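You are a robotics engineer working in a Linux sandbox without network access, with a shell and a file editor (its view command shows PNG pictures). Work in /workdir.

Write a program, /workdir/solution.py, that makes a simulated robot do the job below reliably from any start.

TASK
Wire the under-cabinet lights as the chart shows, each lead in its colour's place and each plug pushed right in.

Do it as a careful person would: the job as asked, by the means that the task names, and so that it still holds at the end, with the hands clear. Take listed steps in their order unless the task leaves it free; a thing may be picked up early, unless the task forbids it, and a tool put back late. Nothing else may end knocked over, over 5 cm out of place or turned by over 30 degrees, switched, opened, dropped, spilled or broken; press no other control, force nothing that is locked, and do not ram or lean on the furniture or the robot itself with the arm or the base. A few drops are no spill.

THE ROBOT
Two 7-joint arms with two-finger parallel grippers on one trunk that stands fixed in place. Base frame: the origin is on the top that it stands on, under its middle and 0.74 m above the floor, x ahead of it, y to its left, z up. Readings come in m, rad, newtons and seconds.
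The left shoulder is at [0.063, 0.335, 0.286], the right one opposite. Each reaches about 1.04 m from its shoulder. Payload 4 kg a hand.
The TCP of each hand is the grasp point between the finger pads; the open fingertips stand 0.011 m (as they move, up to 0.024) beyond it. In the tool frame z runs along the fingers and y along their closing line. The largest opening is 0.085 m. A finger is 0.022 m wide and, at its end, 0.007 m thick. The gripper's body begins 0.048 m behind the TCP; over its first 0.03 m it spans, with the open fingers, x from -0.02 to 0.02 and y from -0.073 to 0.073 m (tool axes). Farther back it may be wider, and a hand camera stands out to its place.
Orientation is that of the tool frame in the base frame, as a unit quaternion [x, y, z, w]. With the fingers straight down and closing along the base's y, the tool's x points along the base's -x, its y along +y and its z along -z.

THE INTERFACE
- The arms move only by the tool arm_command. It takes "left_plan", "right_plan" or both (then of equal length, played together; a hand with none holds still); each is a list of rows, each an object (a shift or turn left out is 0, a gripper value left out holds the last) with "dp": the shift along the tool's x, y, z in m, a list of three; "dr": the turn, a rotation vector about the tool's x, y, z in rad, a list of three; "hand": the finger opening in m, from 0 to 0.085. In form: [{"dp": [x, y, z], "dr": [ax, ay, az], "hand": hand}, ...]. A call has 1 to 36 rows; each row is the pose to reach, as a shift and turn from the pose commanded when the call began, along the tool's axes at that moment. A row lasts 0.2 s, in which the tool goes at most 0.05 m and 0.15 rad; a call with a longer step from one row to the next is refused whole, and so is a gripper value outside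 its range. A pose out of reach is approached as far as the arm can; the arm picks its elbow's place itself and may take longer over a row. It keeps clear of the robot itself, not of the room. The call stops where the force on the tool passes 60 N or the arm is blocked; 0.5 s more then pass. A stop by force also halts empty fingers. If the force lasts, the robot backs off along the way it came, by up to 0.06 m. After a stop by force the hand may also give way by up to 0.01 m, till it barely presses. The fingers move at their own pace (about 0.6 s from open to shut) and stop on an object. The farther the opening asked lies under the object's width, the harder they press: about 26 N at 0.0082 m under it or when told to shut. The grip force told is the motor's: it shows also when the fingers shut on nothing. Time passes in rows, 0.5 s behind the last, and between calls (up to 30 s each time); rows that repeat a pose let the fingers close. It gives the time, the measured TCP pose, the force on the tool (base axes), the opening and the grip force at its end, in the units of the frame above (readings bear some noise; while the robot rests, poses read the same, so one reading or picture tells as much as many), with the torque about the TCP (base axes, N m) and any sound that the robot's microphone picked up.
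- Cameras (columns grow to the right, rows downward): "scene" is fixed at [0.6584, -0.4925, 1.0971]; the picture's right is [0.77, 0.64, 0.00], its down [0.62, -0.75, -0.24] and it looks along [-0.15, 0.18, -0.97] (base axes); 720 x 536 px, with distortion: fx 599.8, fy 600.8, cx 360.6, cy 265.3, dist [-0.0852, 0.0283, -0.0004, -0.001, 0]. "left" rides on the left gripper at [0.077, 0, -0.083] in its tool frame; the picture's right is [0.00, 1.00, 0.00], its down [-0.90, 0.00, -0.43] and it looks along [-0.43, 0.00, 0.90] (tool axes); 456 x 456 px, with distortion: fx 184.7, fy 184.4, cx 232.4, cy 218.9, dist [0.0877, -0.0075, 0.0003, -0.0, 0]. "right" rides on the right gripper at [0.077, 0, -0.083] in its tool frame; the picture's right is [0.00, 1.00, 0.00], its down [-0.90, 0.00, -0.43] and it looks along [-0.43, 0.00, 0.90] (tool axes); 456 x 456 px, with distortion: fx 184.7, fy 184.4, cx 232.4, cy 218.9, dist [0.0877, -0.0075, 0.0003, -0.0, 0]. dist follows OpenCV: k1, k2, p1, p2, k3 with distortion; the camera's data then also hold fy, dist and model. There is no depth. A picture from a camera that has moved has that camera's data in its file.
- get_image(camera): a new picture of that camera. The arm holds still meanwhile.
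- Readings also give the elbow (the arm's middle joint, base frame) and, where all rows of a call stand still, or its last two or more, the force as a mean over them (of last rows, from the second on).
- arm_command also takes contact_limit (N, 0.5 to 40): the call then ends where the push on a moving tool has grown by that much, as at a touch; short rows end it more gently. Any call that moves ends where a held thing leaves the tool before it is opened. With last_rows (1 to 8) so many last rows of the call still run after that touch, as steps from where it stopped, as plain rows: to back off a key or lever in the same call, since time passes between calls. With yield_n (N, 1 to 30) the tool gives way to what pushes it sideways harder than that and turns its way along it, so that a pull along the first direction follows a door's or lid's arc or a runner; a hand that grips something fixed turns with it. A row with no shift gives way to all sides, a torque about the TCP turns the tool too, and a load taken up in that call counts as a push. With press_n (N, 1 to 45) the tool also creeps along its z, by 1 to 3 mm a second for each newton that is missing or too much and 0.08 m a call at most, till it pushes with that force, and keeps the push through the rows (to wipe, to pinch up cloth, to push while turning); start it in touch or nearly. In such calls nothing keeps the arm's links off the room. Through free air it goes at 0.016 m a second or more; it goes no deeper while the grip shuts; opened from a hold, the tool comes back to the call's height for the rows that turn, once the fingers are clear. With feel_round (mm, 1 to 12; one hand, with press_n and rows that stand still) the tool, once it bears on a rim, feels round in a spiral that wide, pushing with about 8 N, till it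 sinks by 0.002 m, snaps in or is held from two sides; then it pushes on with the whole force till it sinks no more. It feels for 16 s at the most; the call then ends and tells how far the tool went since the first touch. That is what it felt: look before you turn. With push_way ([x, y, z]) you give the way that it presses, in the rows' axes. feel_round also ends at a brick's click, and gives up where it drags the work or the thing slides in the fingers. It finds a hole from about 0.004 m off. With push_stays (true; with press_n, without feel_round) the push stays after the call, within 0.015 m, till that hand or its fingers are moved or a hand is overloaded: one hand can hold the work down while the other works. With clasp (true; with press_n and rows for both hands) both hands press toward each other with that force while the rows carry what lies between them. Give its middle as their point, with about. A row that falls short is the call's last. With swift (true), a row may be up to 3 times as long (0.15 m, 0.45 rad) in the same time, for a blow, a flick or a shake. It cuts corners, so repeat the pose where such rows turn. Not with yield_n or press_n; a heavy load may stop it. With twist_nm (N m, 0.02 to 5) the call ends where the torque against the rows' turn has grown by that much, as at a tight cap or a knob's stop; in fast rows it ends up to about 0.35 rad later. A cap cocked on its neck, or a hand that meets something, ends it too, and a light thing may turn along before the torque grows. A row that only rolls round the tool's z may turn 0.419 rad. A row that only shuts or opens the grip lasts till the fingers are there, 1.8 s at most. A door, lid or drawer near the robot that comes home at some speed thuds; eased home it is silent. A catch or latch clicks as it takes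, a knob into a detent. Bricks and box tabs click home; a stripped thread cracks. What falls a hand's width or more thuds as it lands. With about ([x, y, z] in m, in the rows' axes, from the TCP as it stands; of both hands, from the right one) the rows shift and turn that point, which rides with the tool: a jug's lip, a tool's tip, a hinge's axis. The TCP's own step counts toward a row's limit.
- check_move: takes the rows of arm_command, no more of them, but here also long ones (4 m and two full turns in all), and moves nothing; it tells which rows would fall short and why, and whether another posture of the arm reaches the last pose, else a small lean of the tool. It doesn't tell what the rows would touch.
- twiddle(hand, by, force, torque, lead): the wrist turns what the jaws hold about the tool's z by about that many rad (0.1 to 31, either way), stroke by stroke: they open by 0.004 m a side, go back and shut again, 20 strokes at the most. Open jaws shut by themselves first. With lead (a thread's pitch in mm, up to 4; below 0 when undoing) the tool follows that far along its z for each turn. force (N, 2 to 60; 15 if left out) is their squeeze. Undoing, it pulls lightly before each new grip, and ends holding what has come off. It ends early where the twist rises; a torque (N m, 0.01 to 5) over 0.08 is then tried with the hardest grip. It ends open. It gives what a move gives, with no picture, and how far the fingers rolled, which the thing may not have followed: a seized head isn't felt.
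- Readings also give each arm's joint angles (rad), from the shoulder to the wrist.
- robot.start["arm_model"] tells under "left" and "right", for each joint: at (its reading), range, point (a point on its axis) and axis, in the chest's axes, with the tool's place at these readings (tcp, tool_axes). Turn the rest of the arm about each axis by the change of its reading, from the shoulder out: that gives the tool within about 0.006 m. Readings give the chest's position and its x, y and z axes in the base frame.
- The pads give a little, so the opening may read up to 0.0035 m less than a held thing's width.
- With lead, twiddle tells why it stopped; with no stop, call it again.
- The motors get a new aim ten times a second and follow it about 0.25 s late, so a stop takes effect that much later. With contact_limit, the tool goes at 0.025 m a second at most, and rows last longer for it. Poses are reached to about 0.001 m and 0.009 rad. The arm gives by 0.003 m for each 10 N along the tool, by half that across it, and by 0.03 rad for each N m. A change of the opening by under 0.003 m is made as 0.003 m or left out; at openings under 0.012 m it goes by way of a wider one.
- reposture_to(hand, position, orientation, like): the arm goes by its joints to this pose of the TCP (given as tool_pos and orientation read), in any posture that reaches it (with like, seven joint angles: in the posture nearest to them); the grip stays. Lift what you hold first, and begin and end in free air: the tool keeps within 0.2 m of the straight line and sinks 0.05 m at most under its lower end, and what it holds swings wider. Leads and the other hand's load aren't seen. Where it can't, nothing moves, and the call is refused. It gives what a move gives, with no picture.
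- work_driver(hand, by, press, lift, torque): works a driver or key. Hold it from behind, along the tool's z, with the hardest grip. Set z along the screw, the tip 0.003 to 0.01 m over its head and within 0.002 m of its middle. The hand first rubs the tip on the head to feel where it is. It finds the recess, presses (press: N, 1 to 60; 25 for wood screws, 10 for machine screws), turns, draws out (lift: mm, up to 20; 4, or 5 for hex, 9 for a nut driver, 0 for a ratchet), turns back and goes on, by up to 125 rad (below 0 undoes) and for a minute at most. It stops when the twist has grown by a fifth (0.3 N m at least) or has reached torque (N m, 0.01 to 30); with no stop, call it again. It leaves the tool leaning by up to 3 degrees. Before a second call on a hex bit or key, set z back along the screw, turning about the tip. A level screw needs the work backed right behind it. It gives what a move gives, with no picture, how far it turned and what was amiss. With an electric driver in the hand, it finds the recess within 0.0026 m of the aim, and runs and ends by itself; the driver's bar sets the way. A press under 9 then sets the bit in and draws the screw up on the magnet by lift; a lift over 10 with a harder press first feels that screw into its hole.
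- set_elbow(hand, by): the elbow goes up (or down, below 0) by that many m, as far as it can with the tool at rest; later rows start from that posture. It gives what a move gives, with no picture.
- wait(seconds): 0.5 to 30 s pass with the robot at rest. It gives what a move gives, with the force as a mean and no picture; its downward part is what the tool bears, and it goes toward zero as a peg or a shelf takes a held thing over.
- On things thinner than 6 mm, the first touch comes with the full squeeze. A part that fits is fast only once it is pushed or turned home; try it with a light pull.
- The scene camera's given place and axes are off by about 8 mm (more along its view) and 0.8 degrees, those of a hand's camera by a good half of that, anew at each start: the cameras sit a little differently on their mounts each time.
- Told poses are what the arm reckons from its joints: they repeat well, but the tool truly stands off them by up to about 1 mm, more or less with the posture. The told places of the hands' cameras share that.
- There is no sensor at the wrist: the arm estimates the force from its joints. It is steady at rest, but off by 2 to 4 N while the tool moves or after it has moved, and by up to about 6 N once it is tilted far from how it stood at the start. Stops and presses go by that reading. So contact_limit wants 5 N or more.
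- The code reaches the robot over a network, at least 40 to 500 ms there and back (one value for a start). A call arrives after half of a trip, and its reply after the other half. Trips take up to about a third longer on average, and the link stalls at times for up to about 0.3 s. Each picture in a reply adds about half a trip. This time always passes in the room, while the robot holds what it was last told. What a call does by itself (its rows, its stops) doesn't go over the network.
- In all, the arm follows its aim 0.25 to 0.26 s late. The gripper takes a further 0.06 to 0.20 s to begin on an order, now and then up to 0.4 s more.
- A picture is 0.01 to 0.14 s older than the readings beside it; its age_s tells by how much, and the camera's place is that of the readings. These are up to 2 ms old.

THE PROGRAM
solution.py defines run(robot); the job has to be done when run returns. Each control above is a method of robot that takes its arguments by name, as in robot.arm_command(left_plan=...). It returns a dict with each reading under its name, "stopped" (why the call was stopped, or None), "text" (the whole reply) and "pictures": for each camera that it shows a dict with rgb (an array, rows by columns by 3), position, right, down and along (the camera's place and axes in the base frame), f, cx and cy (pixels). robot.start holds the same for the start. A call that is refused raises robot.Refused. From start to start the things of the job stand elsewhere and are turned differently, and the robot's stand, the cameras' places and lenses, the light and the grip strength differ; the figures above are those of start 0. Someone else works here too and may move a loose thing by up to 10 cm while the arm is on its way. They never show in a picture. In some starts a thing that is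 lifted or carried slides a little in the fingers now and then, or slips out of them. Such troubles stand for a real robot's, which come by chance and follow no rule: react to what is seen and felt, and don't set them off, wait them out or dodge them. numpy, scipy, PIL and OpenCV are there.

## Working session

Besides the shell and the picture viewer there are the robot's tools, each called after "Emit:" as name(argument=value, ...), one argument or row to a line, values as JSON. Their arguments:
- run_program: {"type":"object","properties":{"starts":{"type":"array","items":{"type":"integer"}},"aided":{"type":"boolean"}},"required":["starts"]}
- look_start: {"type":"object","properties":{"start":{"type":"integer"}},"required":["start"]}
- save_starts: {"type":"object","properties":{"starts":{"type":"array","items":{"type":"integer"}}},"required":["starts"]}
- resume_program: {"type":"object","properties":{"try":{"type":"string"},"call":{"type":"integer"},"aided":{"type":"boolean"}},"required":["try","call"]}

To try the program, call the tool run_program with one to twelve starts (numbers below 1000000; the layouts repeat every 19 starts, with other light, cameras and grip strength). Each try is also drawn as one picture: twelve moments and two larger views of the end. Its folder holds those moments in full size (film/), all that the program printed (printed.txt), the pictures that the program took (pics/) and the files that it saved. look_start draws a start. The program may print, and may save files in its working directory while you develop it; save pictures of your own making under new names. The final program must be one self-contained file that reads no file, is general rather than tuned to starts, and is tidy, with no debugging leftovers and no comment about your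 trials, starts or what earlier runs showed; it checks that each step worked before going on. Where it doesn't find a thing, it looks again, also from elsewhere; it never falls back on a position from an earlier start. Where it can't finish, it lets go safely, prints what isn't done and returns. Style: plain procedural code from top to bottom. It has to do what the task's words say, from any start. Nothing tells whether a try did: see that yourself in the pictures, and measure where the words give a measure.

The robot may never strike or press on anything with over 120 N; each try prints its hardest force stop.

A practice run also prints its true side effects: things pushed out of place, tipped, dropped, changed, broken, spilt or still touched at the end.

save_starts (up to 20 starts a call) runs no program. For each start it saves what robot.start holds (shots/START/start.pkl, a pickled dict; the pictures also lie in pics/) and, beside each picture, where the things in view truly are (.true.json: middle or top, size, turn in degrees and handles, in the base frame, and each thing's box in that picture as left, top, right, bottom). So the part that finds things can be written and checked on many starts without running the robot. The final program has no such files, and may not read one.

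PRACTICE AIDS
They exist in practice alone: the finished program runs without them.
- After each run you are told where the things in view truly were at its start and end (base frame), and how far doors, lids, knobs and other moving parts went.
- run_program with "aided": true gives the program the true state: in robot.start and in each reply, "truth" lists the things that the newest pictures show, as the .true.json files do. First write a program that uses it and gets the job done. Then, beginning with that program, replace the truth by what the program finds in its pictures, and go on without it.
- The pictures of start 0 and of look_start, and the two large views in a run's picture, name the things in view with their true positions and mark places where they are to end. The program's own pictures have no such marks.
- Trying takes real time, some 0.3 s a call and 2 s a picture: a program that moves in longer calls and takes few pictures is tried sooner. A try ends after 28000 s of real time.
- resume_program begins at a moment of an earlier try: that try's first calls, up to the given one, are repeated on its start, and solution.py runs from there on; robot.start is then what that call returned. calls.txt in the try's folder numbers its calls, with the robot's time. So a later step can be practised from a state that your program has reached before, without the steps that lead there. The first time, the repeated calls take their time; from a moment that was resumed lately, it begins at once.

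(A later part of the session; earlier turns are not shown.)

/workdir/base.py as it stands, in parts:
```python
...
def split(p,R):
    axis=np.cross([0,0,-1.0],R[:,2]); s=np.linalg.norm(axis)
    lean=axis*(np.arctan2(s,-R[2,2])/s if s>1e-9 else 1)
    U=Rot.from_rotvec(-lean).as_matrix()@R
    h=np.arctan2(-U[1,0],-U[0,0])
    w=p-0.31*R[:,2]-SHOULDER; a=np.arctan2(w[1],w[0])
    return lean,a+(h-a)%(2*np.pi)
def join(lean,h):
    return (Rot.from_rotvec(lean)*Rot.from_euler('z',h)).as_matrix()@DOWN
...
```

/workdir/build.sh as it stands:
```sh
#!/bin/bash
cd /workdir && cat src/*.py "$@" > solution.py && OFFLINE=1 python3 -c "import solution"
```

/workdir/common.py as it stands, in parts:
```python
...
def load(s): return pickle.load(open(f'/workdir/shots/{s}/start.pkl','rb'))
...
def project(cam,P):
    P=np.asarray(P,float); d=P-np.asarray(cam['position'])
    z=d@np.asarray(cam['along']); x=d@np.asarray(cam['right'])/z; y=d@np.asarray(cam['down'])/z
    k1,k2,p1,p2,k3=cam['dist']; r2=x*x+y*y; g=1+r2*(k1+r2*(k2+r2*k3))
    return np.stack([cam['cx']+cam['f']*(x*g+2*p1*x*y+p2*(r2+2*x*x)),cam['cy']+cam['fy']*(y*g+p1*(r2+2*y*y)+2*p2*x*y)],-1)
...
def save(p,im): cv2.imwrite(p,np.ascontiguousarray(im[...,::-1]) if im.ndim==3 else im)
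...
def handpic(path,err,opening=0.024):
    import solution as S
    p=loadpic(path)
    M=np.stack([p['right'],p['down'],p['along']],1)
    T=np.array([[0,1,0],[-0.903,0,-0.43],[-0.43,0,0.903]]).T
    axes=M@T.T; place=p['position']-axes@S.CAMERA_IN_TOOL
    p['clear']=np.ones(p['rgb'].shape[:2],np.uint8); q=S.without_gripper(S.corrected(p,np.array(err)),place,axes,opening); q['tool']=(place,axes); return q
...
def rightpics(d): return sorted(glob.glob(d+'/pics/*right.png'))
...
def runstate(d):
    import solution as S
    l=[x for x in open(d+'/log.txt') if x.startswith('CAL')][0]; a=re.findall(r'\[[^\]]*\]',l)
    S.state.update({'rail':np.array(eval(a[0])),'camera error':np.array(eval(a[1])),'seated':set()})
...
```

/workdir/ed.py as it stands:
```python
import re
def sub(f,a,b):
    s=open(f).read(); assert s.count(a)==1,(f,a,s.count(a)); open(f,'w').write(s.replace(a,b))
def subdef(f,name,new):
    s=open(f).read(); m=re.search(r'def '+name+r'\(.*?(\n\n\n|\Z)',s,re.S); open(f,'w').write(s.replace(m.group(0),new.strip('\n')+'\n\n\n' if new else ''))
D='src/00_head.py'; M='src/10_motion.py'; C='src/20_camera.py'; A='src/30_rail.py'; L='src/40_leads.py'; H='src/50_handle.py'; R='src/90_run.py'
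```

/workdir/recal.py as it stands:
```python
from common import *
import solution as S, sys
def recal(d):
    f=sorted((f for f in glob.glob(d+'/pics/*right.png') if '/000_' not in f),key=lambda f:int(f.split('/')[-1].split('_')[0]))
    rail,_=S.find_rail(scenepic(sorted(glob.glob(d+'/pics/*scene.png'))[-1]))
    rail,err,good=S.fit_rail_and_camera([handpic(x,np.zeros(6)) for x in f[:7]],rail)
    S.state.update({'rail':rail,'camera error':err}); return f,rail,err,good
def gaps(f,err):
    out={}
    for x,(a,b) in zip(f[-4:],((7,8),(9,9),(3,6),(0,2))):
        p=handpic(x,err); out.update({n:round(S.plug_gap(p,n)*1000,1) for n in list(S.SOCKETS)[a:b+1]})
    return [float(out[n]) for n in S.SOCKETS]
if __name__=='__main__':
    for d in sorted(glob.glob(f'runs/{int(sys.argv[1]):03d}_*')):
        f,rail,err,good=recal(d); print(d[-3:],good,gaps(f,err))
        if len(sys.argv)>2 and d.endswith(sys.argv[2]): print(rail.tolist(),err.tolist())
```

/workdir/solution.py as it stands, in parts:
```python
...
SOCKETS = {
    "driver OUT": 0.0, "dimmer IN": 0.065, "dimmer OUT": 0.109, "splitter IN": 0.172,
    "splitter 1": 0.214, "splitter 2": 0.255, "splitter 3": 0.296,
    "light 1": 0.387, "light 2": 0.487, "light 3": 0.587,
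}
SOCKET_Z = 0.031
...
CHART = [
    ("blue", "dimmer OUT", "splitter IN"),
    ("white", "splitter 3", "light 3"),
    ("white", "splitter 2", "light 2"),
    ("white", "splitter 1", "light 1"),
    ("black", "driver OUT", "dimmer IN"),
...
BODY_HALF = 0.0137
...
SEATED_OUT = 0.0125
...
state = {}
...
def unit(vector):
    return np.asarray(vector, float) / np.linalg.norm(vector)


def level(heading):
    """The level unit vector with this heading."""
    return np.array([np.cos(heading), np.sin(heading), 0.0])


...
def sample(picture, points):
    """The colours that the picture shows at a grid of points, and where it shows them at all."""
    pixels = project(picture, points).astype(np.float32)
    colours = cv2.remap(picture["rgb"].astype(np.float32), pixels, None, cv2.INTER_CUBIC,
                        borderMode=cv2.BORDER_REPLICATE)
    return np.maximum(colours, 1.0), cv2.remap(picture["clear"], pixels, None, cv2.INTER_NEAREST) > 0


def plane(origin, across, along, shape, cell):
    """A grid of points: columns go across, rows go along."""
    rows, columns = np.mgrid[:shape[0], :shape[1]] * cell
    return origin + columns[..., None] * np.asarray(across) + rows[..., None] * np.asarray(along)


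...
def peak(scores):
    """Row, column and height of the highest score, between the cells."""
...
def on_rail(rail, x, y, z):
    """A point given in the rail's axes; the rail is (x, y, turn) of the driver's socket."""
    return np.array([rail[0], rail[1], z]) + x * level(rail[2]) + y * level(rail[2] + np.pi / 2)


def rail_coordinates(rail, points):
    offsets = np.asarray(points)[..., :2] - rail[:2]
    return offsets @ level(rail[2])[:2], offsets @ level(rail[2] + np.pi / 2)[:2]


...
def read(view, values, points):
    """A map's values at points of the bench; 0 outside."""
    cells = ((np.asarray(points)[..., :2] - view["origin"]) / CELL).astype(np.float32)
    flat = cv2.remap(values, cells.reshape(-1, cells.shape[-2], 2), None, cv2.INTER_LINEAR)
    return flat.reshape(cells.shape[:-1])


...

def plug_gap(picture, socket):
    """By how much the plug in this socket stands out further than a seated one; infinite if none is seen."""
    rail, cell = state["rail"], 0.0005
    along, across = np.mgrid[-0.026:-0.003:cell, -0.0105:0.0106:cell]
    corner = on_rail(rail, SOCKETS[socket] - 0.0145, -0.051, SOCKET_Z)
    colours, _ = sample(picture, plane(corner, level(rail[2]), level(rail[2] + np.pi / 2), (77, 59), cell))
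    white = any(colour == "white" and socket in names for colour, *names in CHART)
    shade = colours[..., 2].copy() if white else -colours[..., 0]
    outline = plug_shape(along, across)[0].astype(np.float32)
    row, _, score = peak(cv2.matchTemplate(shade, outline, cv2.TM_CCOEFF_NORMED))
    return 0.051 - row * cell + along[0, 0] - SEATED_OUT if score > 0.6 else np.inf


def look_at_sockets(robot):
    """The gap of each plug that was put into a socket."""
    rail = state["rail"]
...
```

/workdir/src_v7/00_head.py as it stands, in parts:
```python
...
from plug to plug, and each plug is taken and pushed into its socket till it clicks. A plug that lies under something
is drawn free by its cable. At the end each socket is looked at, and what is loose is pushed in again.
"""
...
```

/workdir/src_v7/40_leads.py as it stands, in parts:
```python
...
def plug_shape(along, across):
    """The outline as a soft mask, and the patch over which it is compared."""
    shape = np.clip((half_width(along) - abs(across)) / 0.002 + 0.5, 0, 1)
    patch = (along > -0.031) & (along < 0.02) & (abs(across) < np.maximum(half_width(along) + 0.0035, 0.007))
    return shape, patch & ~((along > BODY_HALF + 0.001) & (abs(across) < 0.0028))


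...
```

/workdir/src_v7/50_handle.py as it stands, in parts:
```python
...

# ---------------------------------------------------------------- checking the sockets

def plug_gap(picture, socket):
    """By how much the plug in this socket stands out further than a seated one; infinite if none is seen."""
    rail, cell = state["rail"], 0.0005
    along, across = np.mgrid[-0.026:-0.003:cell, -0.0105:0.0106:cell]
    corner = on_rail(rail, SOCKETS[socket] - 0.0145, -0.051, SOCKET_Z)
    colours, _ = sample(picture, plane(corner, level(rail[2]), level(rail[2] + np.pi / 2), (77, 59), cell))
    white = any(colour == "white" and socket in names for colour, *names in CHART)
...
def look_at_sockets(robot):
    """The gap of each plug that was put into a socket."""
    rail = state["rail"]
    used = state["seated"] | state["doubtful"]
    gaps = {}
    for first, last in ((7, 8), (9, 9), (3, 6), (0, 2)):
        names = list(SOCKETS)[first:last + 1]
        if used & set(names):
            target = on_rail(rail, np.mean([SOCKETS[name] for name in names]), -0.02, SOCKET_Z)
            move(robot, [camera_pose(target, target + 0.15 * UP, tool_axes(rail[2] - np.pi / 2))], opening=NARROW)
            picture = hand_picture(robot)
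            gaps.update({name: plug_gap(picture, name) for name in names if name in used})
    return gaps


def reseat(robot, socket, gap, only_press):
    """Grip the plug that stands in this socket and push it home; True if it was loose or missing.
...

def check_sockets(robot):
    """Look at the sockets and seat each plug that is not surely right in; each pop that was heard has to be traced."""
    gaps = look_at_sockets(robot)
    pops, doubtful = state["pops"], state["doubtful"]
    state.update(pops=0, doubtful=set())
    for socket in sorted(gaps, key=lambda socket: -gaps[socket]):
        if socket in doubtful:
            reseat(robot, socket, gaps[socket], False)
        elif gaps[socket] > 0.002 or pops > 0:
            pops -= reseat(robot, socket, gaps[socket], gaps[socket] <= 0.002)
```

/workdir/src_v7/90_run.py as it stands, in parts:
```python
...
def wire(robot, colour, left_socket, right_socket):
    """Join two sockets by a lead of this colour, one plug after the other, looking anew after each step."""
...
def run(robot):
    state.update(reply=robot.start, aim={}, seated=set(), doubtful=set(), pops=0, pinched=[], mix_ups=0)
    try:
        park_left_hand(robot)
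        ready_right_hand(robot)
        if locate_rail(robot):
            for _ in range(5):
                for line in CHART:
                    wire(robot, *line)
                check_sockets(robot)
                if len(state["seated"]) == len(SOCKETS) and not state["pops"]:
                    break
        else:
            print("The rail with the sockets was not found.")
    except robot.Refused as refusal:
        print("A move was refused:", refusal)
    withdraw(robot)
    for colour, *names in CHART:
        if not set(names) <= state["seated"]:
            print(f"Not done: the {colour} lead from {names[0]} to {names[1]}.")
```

```bash
cd /workdir && cat > t_gap.py <<'EOF'
from common import *
import solution as S
rail=np.array([0.32763908847485057, -0.18356668095794065, -0.0006283113437778589])
err=np.array([-0.004996258528256251, -0.0022805931409006237, -0.006389911250207014, -0.0016446597365928073, 0.0032340149550070113, -0.0024106083305617345])
S.state.update({'rail':rail,'camera error':err})
ims=[]
for n in (443,455,475):
    p=handpic(f'runs/031_start207/pics/{n}_right.png',err)
    G=S.plane(S.on_rail(rail,0.15,-0.08,0.031),S.level(rail[2]),S.level(rail[2]+np.pi/2),(500,900),0.0002)
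    im=S.sample(p,G)[0].clip(0,255).astype(np.uint8)[::-1].copy()
    for y in (0,-0.0125-0.0137,-0.0125+0.0137): 
        v=int(500-(y+0.08)/0.0002); cv2.line(im,(0,v),(30,v),(255,0,0),1)
    ims.append(im[60:420])
save('v/a.png',np.vstack(ims))
EOF
python t_gap.py; grep -n "def plug_shape" -A16 src/40_leads.py
```

```text
92:def plug_shape(along, across):
93-    """The outline as a soft mask, and the patch over which it is compared."""
94-    shape = np.clip((half_width(along) - abs(across)) / 0.002 + 0.5, 0, 1)
95-    patch = (along > -0.031) & (along < 0.02) & (abs(across) < np.maximum(half_width(along) + 0.0035, 0.007))
96-    return shape, patch & ~((along > BODY_HALF + 0.001) & (abs(across) < 0.0028))
97-
98-
99-def likeness(covariance, variance, shape_variance):
100-    """The correlation with the outline, lessened where the contrast is weak."""
101-    return covariance / np.sqrt((variance + 0.012) * shape_variance)
102-
103-
104-def settle_plug(view, colour, centre, heading):
105-    """The nearby pose at which the plug's outline fits best; a faint body, such as a stain, scores less."""
106-    across, along = np.mgrid[-0.012:0.0121:CELL, -0.032:0.0211:CELL]
107-    shape, patch = plug_shape(along, across)
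108-    along, across, shape = along[patch], across[patch], shape[patch] - shape[patch].mean()
```

View /workdir/v/a.png

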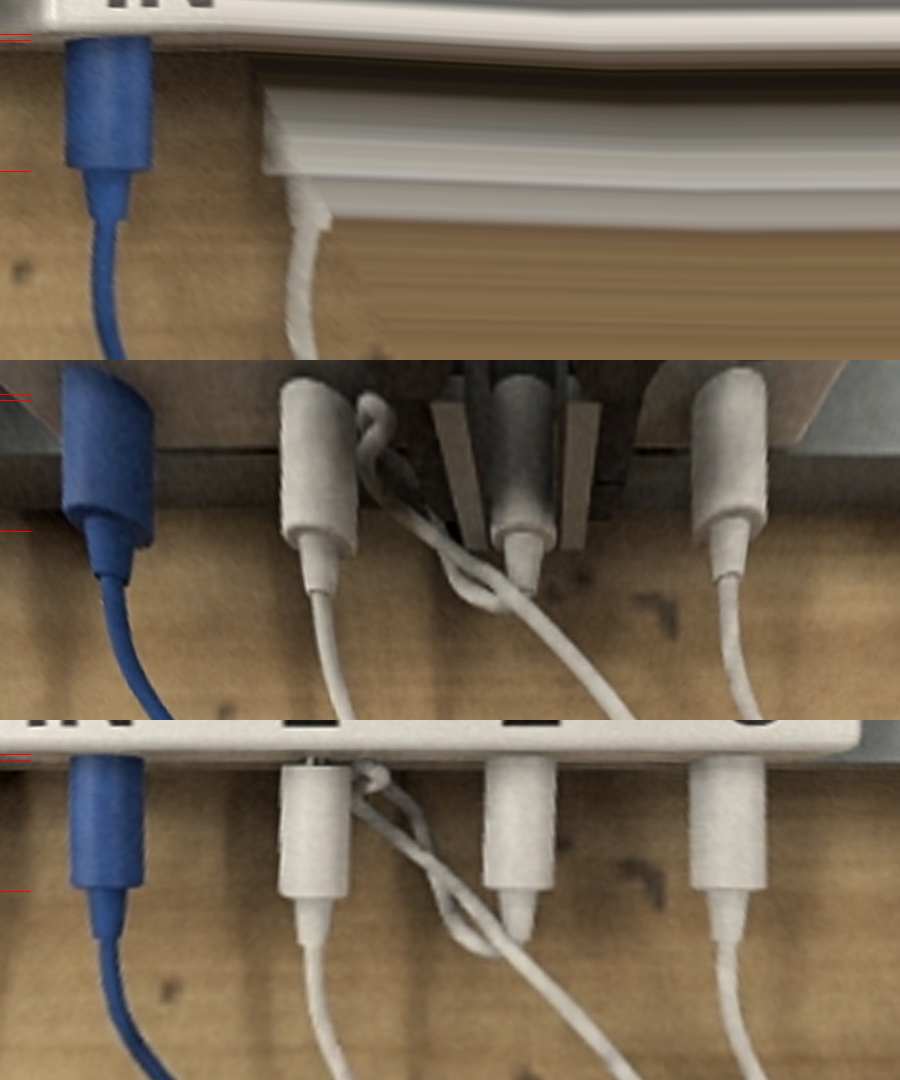

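```bash
cd /workdir && cp final_v7.py solution.py && cat > t_gap2.py <<'EOF'
from common import *
import solution as S, sys, pickle, os
from recal import recal
out=[]
for d in sorted(glob.glob('runs/030_*')):
    f,rail,err,good=recal(d)
    out.append((d,rail,err,f[-4:]))
pickle.dump(out,open('v/final030.pkl','wb'))
EOF
time python t_gap2.py
cat > t_gap3.py <<'EOF'
from common import *
import solution as S, sys, pickle
rows=[]
for d,rail,err,fs in pickle.load(open('v/final030.pkl','rb')):
    S.state.update({'rail':rail,'camera error':err}); ims={}
    for x,(a,b) in zip(fs,((7,8),(9,9),(3,6),(0,2))):
        p=handpic(x,err)
        for n in list(S.SOCKETS)[a:b+1]:
            G=S.plane(S.on_rail(rail,S.SOCKETS[n]-0.0165,-0.04,0.031),S.level(rail[2]),S.level(rail[2]+np.pi/2),(180,132),0.00025)
            im=S.sample(p,G)[0].clip(0,255).astype(np.uint8)[::-1].copy()
            for y in (0,-0.0125-0.0137): 
                v=int(180-(y+0.04)/0.00025); cv2.line(im,(0,v),(20,v),(255,0,0),1)
            cv2.putText(im,f'{S.plug_gap(p,n)*1000:.1f}',(2,175),0,0.45,(255,255,0),1)
            ims[n]=im
    r=np.hstack([ims[n] for n in S.SOCKETS]); cv2.putText(r,d[-3:],(2,60),0,0.45,(0,255,0),1); rows.append(r)
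save('v/a.png',np.vstack(rows[:6])); save('v/b.png',np.vstack(rows[6:]))
EOF
python t_gap3.py
```

```text
real	1m10.801s
user	1m6.201s
sys	0m3.400s
```

View /workdir/v/a.png

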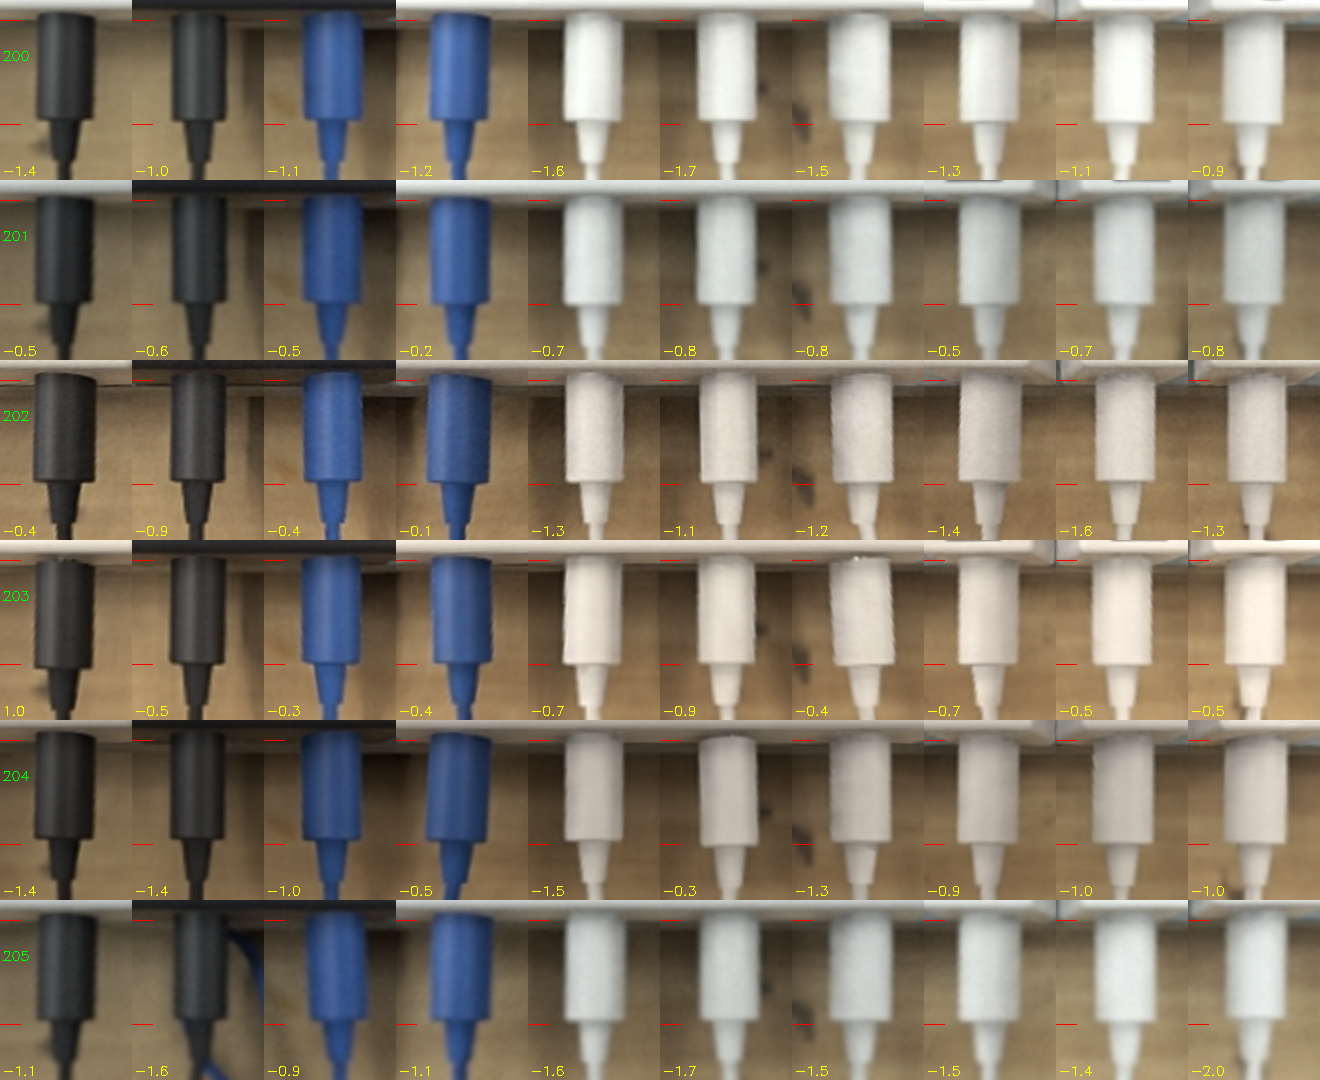

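View /workdir/v/b.png

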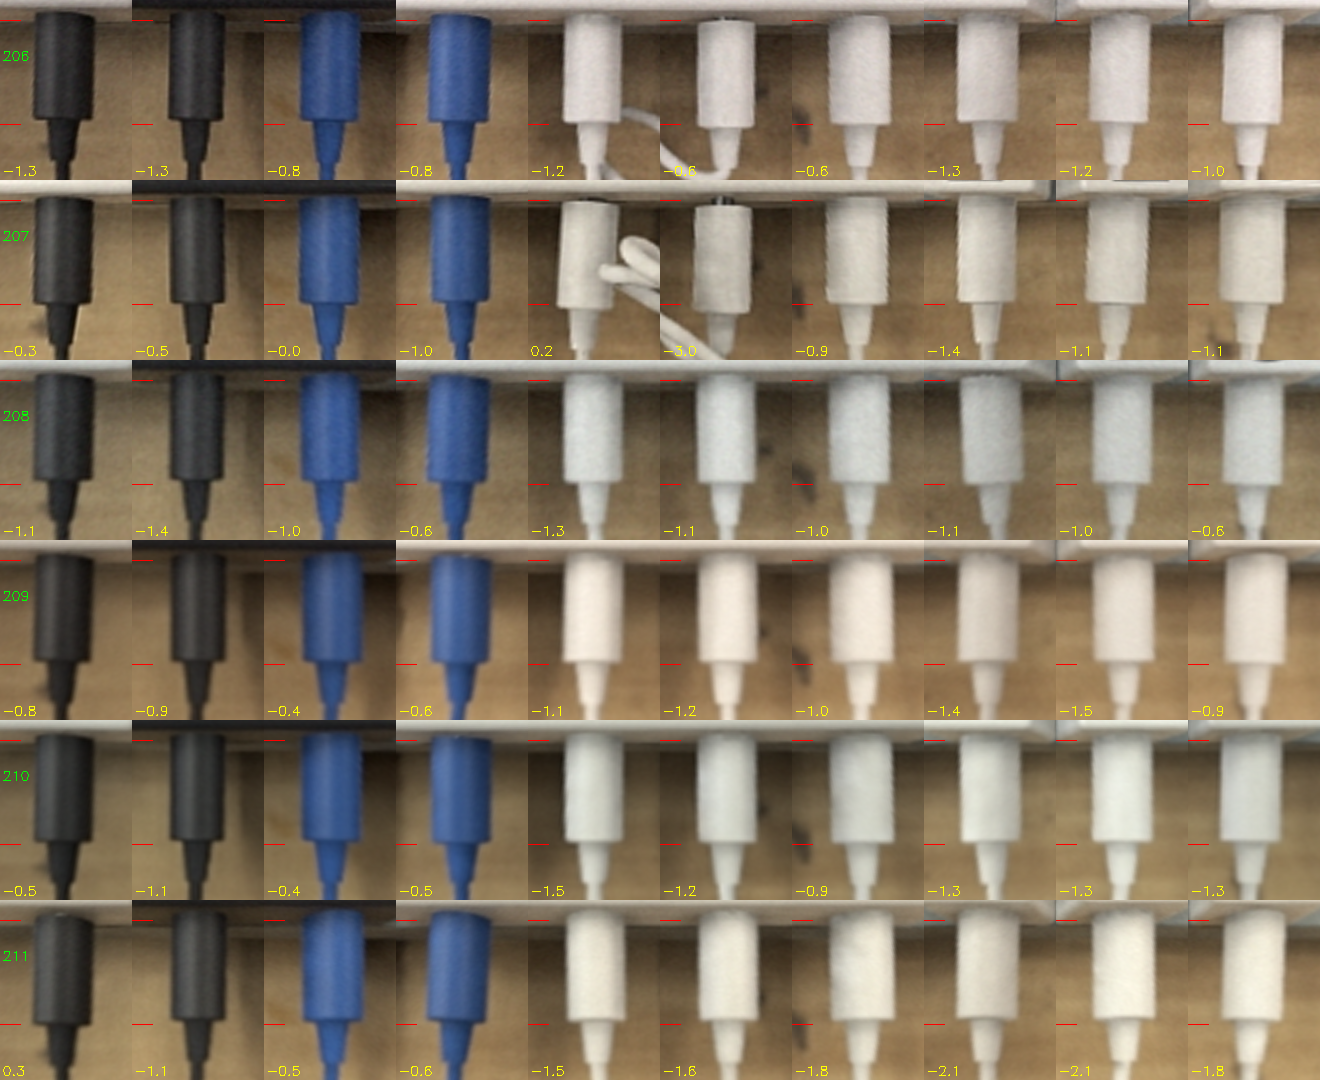

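```bash
cd /workdir && sed -n 80,97p src/40_leads.py && cat > t_gap4.py <<'EOF'
from common import *
import solution as S, sys, pickle
from solution import *
def shoulder(picture, socket, lo=-0.0175, hi=-0.006, w=0.0095):
    rail, cell = state["rail"], 0.0005
    along, across = np.mgrid[lo:hi:cell, -w:w+1e-4:cell]
    corner = on_rail(rail, SOCKETS[socket] - 0.0135, -0.044, SOCKET_Z)
    colours, _ = sample(picture, plane(corner, level(rail[2]), level(rail[2] + np.pi / 2), (66, 55), cell))
    white = any(colour == "white" and socket in names for colour, *names in CHART)
    shade = colours[..., 2].copy() if white else -colours[..., 0]
    outline = plug_shape(along, across)[0].astype(np.float32)
    row, _, score = peak(cv2.matchTemplate(shade, outline, cv2.TM_CCOEFF_NORMED))
    return 0.044 - row * cell + along[0, 0] - SEATED_OUT, score
def edge(picture, socket):
    rail, cell = state["rail"], 0.0005
    corner = on_rail(rail, SOCKETS[socket] - 0.0105, -0.044, SOCKET_Z)
    colours, _ = sample(picture, plane(corner, level(rail[2]), level(rail[2] + np.pi / 2), (66, 43), cell))
    white = any(colour == "white" and socket in names for colour, *names in CHART)
    shade = np.log(colours[..., 2]) if white else -np.log(colours[..., 0])
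    shade = colours[..., 2].copy() if white else -colours[..., 0]
    along, across = np.mgrid[-5:6, -14:15] * cell
    k = (along * np.exp(-(along / 0.0011) ** 2 / 2) * (abs(across) > 0.0042)).astype(np.float32)
    row, _, score = peak(cv2.matchTemplate(shade, k, cv2.TM_CCORR))
    return 0.044 - (row + 5) * cell - BODY_HALF - SEATED_OUT, score
if __name__=='__main__':
  for d,rail,err,fs in pickle.load(open('v/final030.pkl','rb')):
    S.state.update({'rail':rail,'camera error':err}); P={}
    for x,(a,b) in zip(fs,((7,8),(9,9),(3,6),(0,2))):
        p=handpic(x,err)
        for n in list(S.SOCKETS)[a:b+1]: P[n]=p
    for f in (edge,):
        v=np.array([f(P[n],n)[0] for n in SOCKETS])*1000
        print(d[-3:],f.__name__.ljust(8),' '.join(f'{x:5.1f}' for x in v-np.median(v)),'med',round(np.median(v),1))
EOF
python t_gap4.py
```

```text
    ahead, aside = np.mgrid[min(along):max(along) + 0.1, min(across):max(across) + 0.1].reshape(2, -1) * 0.001
    return read(view, values, centre + np.outer(ahead, level(heading)[:2])
                + np.outer(aside, level(heading + np.pi / 2)[:2])).sum()


def half_width(along):
    """A plug's outline with the start of its cable; the bright pin is left out."""
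    return np.interp(along, [-PLUG_HALF - 0.0005, -PLUG_HALF, -BODY_HALF - 0.001, -BODY_HALF - 0.0005,
                             BODY_HALF + 0.0005, BODY_HALF + 0.001],
                     [0.0018, 0.0028, 0.0036, PLUG_RADIUS, PLUG_RADIUS, -0.002])


def plug_shape(along, across):
    """The outline as a soft mask, and the patch over which it is compared."""
    shape = np.clip((half_width(along) - abs(across)) / 0.002 + 0.5, 0, 1)
    patch = (along > -0.031) & (along < 0.02) & (abs(across) < np.maximum(half_width(along) + 0.0035, 0.007))
    return shape, patch & ~((along > BODY_HALF + 0.001) & (abs(across) < 0.0028))

200 edge      -0.1   0.1  -0.2  -0.0  -0.1  -0.1   0.0   0.2   0.4   0.6 med -0.8
201 edge       0.0  -0.2  -0.3   0.1   0.2  -0.0  -0.0   0.2   0.0  -0.1 med -0.1
202 edge       0.3   0.0   0.1   0.5  -0.1  -0.0   0.0  -0.1  -0.3  -0.1 med -0.5
203 edge       1.3   0.0  -0.1  -0.2  -0.0  -0.3   0.2  -0.0   0.2   0.1 med 0.0
204 edge      -0.6  -0.6  -0.3   0.1  -0.4   0.9  -0.1   0.3   0.3   0.2 med -0.5
205 edge       0.1  -0.2  -0.0   0.2  -0.0  -0.2   0.0   0.1   0.2  -0.6 med -0.9
206 edge      -0.5  -0.4  -0.2   0.1  -0.0   1.2   0.4  -0.1   0.0   0.2 med -0.5
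207 edge       0.3  -0.0   0.2  -0.5   1.1   2.2   0.0  -0.4  -0.1  -0.2 med -0.2
208 edge      -0.3  -0.6  -0.2   0.1  -0.1  -0.0   0.0   0.2   0.2   0.4 med -0.4
209 edge       0.1   0.0   0.1   0.2  -0.0  -0.1  -0.0  -0.2  -0.3   0.3 med -0.5
210 edge       0.3  -0.1  -0.0   0.4  -0.2   0.1   0.3   0.0  -0.0  -0.1 med -0.6
211 edge       1.6   0.2   0.6   0.7   0.1  -0.1  -0.2  -0.5  -0.5  -0.3 med -1.0
```

```bash
cd /workdir && cp -r src src_v7b && cat > /tmp/e.py <<'EOF'
import sys; sys.path.insert(0,'/workdir')
from ed import *
subdef(H,'plug_gap','''def plug_gap(picture, socket):
    """By how much the back of the plug in this socket stands out further than it should; infinite if none is seen."""
    rail, cell = state["rail"], 0.0005
    corner = on_rail(rail, SOCKETS[socket] - 0.0145, -0.051, SOCKET_Z)
    colours, _ = sample(picture, plane(corner, level(rail[2]), level(rail[2] + np.pi / 2), (77, 59), cell))
    white = any(colour == "white" and socket in names for colour, *names in CHART)
    shade = colours[..., 2].copy() if white else -colours[..., 0]
    outline, _ = plug_shape(*np.mgrid[-0.026:-0.003:cell, -0.0105:0.0106:cell])
    if cv2.matchTemplate(shade, outline.astype(np.float32), cv2.TM_CCOEFF_NORMED).max() < 0.6:
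        return np.inf
    along, across = np.mgrid[-5:6, -14:15] * cell
    shoulders = along * np.exp(-(along / 0.0016) ** 2) * (abs(across) > 0.0042)
    row, _, _ = peak(cv2.filter2D(shade, -1, shoulders)[28:56, 22:37])
    return 0.051 - (28 + row) * cell - BODY_HALF - SEATED_OUT
''')
EOF
python /tmp/e.py && ./build.sh && cp solution.py new_sol.py && cp final_v7.py solution.py && cat > t_gap5.py <<'EOF'
from common import *
import solution as S, new_sol as N, sys, pickle, os
res=[]
for d in sorted(glob.glob('runs/0*')):
    if not os.path.exists(d+'/log.txt'): continue
    L=open(d+'/log.txt').read()
    if 'CAL' not in L or 'SOCKETS' not in L: continue
    try: runstate(d)
    except Exception as e: print(d,e); continue
    N.state.update(S.state); rail=S.state['rail']
    for f in rightpics(d):
        j=json.load(open(f[:-4]+'.json')); pos=np.array(j['position'])
        x,y=S.rail_coordinates(rail,pos)
        if abs(y+0.02)>0.004 or not 0.13<pos[2]<0.185: continue
        for a,b in ((7,8),(9,9),(3,6),(0,2)):
            names=list(S.SOCKETS)[a:b+1]; t=S.on_rail(rail,np.mean([S.SOCKETS[n] for n in names]),-0.02,S.SOCKET_Z)
            al=np.array(j['along'])
            if abs(np.linalg.norm(pos-t)-0.15)<0.004 and np.linalg.norm(np.cross(S.unit(t-pos),al))<0.6 and abs(x-np.mean([S.SOCKETS[n] for n in names]))<0.05:
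                p=handpic(f,S.state['camera error'])
                for n in names:
                    G=S.plane(S.on_rail(rail,S.SOCKETS[n]-0.0165,-0.044,0.031),S.level(rail[2]),S.level(rail[2]+np.pi/2),(160,110),0.0003)
                    res.append((d,f,n,S.plug_gap(p,n)*1000,N.plug_gap(p,n)*1000,S.sample(p,G)[0].clip(0,255).astype(np.uint8)[::-1].copy()))
pickle.dump(res,open('v/gaps.pkl','wb'))
o=np.array([r[3] for r in res]); n=np.array([r[4] for r in res]); ok=np.isfinite(o)
print(len(res),ok.sum(),np.histogram(n[ok],[-9,-2,-1.5,-1,-.5,0,.5,1,1.5,2,3,5,20]))
ims=[]
for r in res:
    if np.isfinite(r[3]) and (r[4]>0.7 or r[4]<-1.6 or abs(r[4]-r[3]-0.5)>1.2):
        im=r[5].copy(); cv2.putText(im,f'{r[3]:.1f} {r[4]:.1f}',(2,155),0,0.42,(255,255,0),1); cv2.putText(im,r[0][5:].replace('start',''),(2,12),0,0.38,(255,0,0),1); ims.append(im)
print(len(ims))
while len(ims)%12: ims.append(ims[0]*0)
save('v/a.png',np.vstack([np.hstack(ims[k:k+12]) for k in range(0,len(ims),12)]))
EOF
time python t_gap5.py
```

```text
1867 1203 (array([  1,   6,  64, 551, 397, 107,  20,  11,  13,  11,  13,   9]), array([-9. , -2. , -1.5, -1. , -0.5,  0. ,  0.5,  1. ,  1.5,  2. ,  3. ,
        5. , 20. ]))
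76
real	0m26.367s
user	0m23.226s
sys	0m0.888s
```

View /workdir/v/a.png

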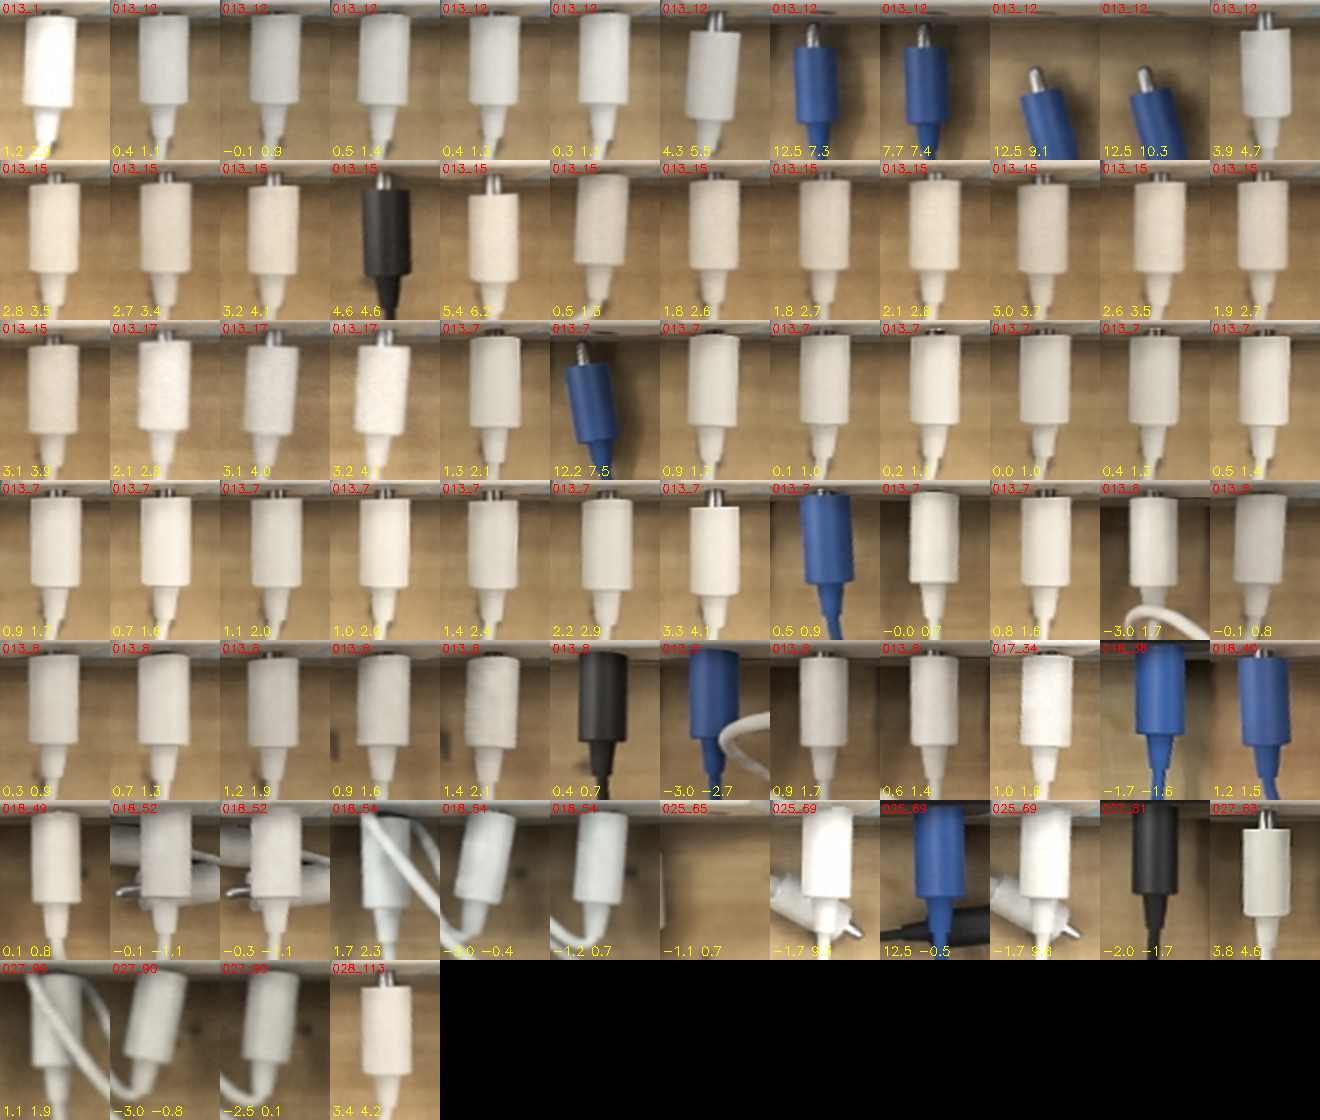

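```bash
cd /workdir && cat > /tmp/e.py <<'EOF'
import sys; sys.path.insert(0,'/workdir')
from ed import *
sub(H,'''# ---------------------------------------------------------------- checking the sockets

''','''# ---------------------------------------------------------------- checking the sockets

# By how much a plug may stand out: further than PROUD it is pressed again, further than LOOSE it is not fast.
PROUD = 0.0008
LOOSE = 0.003


''')
sub(H,'''"""The gap of each plug that was put into a socket."""''','''"""The gap of each plug that was put into a socket, less the small error that all readings share."""''')
sub(H,'''for name in names if name in used})
    return gaps
''','''for name in names if name in used})
    shared = np.clip(np.median([*gaps.values(), 0.0]), -0.001, 0.0)
    return {name: gap - shared for name, gap in gaps.items()}
''')
subdef(H,'check_sockets','''def check_sockets(robot, allowed):
    """Look at the sockets and seat each plug that stands out further than allowed; True if none had to be touched.

    Each pop that was heard has to be traced to its plug."""
    gaps = look_at_sockets(robot)
    pops, doubtful = state["pops"], state["doubtful"]
    state.update(pops=0, doubtful=set())
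    untouched = True
    for socket in sorted(gaps, key=lambda socket: -gaps[socket]):
        if socket in doubtful:
            reseat(robot, socket, gaps[socket], False)
        elif gaps[socket] > allowed or pops > 0:
            pops -= reseat(robot, socket, gaps[socket], gaps[socket] <= LOOSE)
        else:
            continue
        untouched = False
    return untouched
''')
sub(R,'''            check_sockets(robot)
        if {left''','''            check_sockets(robot, LOOSE)
        if {left''')
sub(R,'''            for _ in range(5):
                for line in CHART:
                    wire(robot, *line)
                check_sockets(robot)
                if len(state["seated"]) == len(SOCKETS) and not state["pops"]:
                    break
''','''            for allowed in (PROUD, PROUD, PROUD, LOOSE, LOOSE):
                for line in CHART:
                    wire(robot, *line)
                if check_sockets(robot, allowed) and len(state["seated"]) == len(SOCKETS) and not state["pops"]:
                    break
''')
sub(D,'''At the end each socket is looked at, and what is loose is pushed in again.''','''At the end each socket is looked at, and what stands out is pushed in again.''')
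EOF
python /tmp/e.py && diff -r src_v7b src; 
python - <<'EOF'
import pickle
out=[]
for d,rail,err,fs in pickle.load(open('/workdir/v/final030.pkl','rb')):
    L=[l.split() for l in open(d+'/calls.txt')]
    n=len(L); print(d, [(l[0],l[1],l[3]) for l in L[-11:]])
EOF
```

```text
diff -r src_v7b/00_head.py src/00_head.py
5c5
< is drawn free by its cable. At the end each socket is looked at, and what is loose is pushed in again.
---
> is drawn free by its cable. At the end each socket is looked at, and what stands out is pushed in again.
diff -r src_v7b/50_handle.py src/50_handle.py
402a403,407
> # By how much a plug may stand out: further than PROUD it is pressed again, further than LOOSE it is not fast.
> PROUD = 0.0008
> LOOSE = 0.003
> 
> 
404c409
<     """By how much the plug in this socket stands out further than a seated one; infinite if none is seen."""
---
>     """By how much the back of the plug in this socket stands out further than it should; infinite if none is seen."""
406d410
<     along, across = np.mgrid[-0.026:-0.003:cell, -0.0105:0.0106:cell]
411,413c415,421
<     outline = plug_shape(along, across)[0].astype(np.float32)
<     row, _, score = peak(cv2.matchTemplate(shade, outline, cv2.TM_CCOEFF_NORMED))
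<     return 0.051 - row * cell + along[0, 0] - SEATED_OUT if score > 0.6 else np.inf
---
>     outline, _ = plug_shape(*np.mgrid[-0.026:-0.003:cell, -0.0105:0.0106:cell])
>     if cv2.matchTemplate(shade, outline.astype(np.float32), cv2.TM_CCOEFF_NORMED).max() < 0.6:
>         return np.inf
>     along, across = np.mgrid[-5:6, -14:15] * cell
>     shoulders = along * np.exp(-(along / 0.0016) ** 2) * (abs(across) > 0.0042)
>     row, _, _ = peak(cv2.filter2D(shade, -1, shoulders)[28:56, 22:37])
>     return 0.051 - (28 + row) * cell - BODY_HALF - SEATED_OUT
417c425
<     """The gap of each plug that was put into a socket."""
---
>     """The gap of each plug that was put into a socket, less the small error that all readings share."""
428c436,437
<     return gaps
---
>     shared = np.clip(np.median([*gaps.values(), 0.0]), -0.001, 0.0)
>     return {name: gap - shared for name, gap in gaps.items()}
451,452c460,463
< def check_sockets(robot):
<     """Look at the sockets and seat each plug that is not surely right in; each pop that was heard has to be traced."""
---
> def check_sockets(robot, allowed):
>     """Look at the sockets and seat each plug that stands out further than allowed; True if none had to be touched.
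> 
>     Each pop that was heard has to be traced to its plug."""
455a467
>     untouched = True
459,460c471,476
<         elif gaps[socket] > 0.002 or pops > 0:
<             pops -= reseat(robot, socket, gaps[socket], gaps[socket] <= 0.002)
---
>         elif gaps[socket] > allowed or pops > 0:
>             pops -= reseat(robot, socket, gaps[socket], gaps[socket] <= LOOSE)
>         else:
>             continue
>         untouched = False
>     return untouched
diff -r src_v7b/90_run.py src/90_run.py
103c103
<             check_sockets(robot)
---
>             check_sockets(robot, LOOSE)
149c149
<             for _ in range(5):
---
>             for allowed in (PROUD, PROUD, PROUD, LOOSE, LOOSE):
152,153c152
<                 check_sockets(robot)
<                 if len(state["seated"]) == len(SOCKETS) and not state["pops"]:
---
>                 if check_sockets(robot, allowed) and len(state["seated"]) == len(SOCKETS) and not state["pops"]:
runs/030_start200 [('264', '640.5', 'arm_command'), ('265', '645.3', 'arm_command'), ('266', '646.9', 'arm_command'), ('267', '647.1', 'get_image'), ('268', '648.7', 'arm_command'), ('269', '648.9', 'get_image'), ('270', '651.4', 'arm_command'), ('271', '651.6', 'get_image'), ('272', '653.3', 'arm_command'), ('273', '653.6', 'get_image'), ('274', '655.2', 'arm_command')]
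runs/030_start201 [('315', '846.2', 'arm_command'), ('316', '851.1', 'arm_command'), ('317', '853.0', 'arm_command'), ('318', '853.5', 'get_image'), ('319', '855.3', 'arm_command'), ('320', '855.7', 'get_image'), ('321', '859.3', 'arm_command'), ('322', '859.7', 'get_image'), ('323', '861.7', 'arm_command'), ('324', '862.2', 'get_image'), ('325', '864.1', 'arm_command')]
runs/030_start202 [('260', '589.3', 'arm_command'), ('261', '590.8', 'arm_command'), ('262', '594.0', 'arm_command'), ('263', '594.1', 'get_image'), ('264', '595.5', 'arm_command'), ('265', '595.7', 'get_image'), ('266', '598.8', 'arm_command'), ('267', '598.9', 'get_image'), ('268', '600.4', 'arm_command'), ('269', '600.5', 'get_image'), ('270', '601.8', 'arm_command')]
runs/030_start203 [('258', '597.0', 'arm_command'), ('259', '598.4', 'arm_command'), ('260', '600.9', 'arm_command'), ('261', '601.0', 'get_image'), ('262', '602.3', 'arm_command'), ('263', '602.4', 'get_image'), ('264', '604.9', 'arm_command'), ('265', '605.0', 'get_image'), ('266', '606.7', 'arm_command'), ('267', '606.8', 'get_image'), ('268', '608.1', 'arm_command')]
runs/030_start204 [('397', '825.4', 'arm_command'), ('398', '827.6', 'arm_command'), ('399', '830.2', 'arm_command'), ('400', '830.3', 'get_image'), ('401', '831.9', 'arm_command'), ('402', '831.9', 'get_image'), ('403', '834.9', 'arm_command'), ('404', '834.9', 'get_image'), ('405', '836.3', 'arm_command'), ('406', '836.4', 'get_image'), ('407', '837.6', 'arm_command')]
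runs/030_start205 [('355', '839.2', 'arm_command'), ('356', '840.8', 'arm_command'), ('357', '843.5', 'arm_command'), ('358', '843.7', 'get_image'), ('359', '845.1', 'arm_command'), ('360', '845.3', 'get_image'), ('361', '848.5', 'arm_command'), ('362', '848.6', 'get_image'), ('363', '850.2', 'arm_command'), ('364', '850.5', 'get_image'), ('365', '851.8', 'arm_command')]
runs/030_start206 [('319', '725.9', 'arm_command'), ('320', '727.4', 'arm_command'), ('321', '730.0', 'arm_command'), ('322', '730.1', 'get_image'), ('323', '731.5', 'arm_command'), ('324', '731.6', 'get_image'), ('325', '734.0', 'arm_command'), ('326', '734.1', 'get_image'), ('327', '735.8', 'arm_command'), ('328', '736.1', 'get_image'), ('329', '737.5', 'arm_command')]
runs/030_start207 [('386', '852.4', 'arm_command'), ('387', '857.0', 'arm_command'), ('388', '859.2', 'arm_command'), ('389', '859.3', 'get_image'), ('390', '861.6', 'arm_command'), ('391', '861.6', 'get_image'), ('392', '864.0', 'arm_command'), ('393', '864.1', 'get_image'), ('394', '866.3', 'arm_command'), ('395', '866.4', 'get_image'), ('396', '867.6', 'arm_command')]
runs/030_start208 [('250', '602.3', 'arm_command'), ('251', '607.0', 'arm_command'), ('252', '608.6', 'arm_command'), ('253', '608.8', 'get_image'), ('254', '610.4', 'arm_command'), ('255', '610.6', 'get_image'), ('256', '613.2', 'arm_command'), ('257', '613.4', 'get_image'), ('258', '615.1', 'arm_command'), ('259', '615.3', 'get_image'), ('260', '616.8', 'arm_command')]
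runs/030_start209 [('294', '718.8', 'arm_command'), ('295', '723.6', 'arm_command'), ('296', '725.3', 'arm_command'), ('297', '725.6', 'get_image'), ('298', '727.1', 'arm_command'), ('299', '727.4', 'get_image'), ('300', '730.0', 'arm_command'), ('301', '730.2', 'get_image'), ('302', '732.0', 'arm_command'), ('303', '732.3', 'get_image'), ('304', '733.8', 'arm_command')]
runs/030_start210 [('265', '594.0', 'arm_command'), ('266', '595.4', 'arm_command'), ('267', '597.8', 'arm_command'), ('268', '597.9', 'get_image'), ('269', '599.1', 'arm_command'), ('270', '599.1', 'get_image'), ('271', '601.5', 'arm_command'), ('272', '601.6', 'get_image'), ('273', '603.1', 'arm_command'), ('274', '603.2', 'get_image'), ('275', '604.4', 'arm_command')]
runs/030_start211 [('246', '570.2', 'arm_command'), ('247', '571.6', 'arm_command'), ('248', '574.2', 'arm_command'), ('249', '574.3', 'get_image'), ('250', '576.4', 'arm_command'), ('251', '576.5', 'get_image'), ('252', '578.9', 'arm_command'), ('253', '579.0', 'get_image'), ('254', '581.2', 'arm_command'), ('255', '581.4', 'get_image'), ('256', '582.7', 'arm_command')]
```

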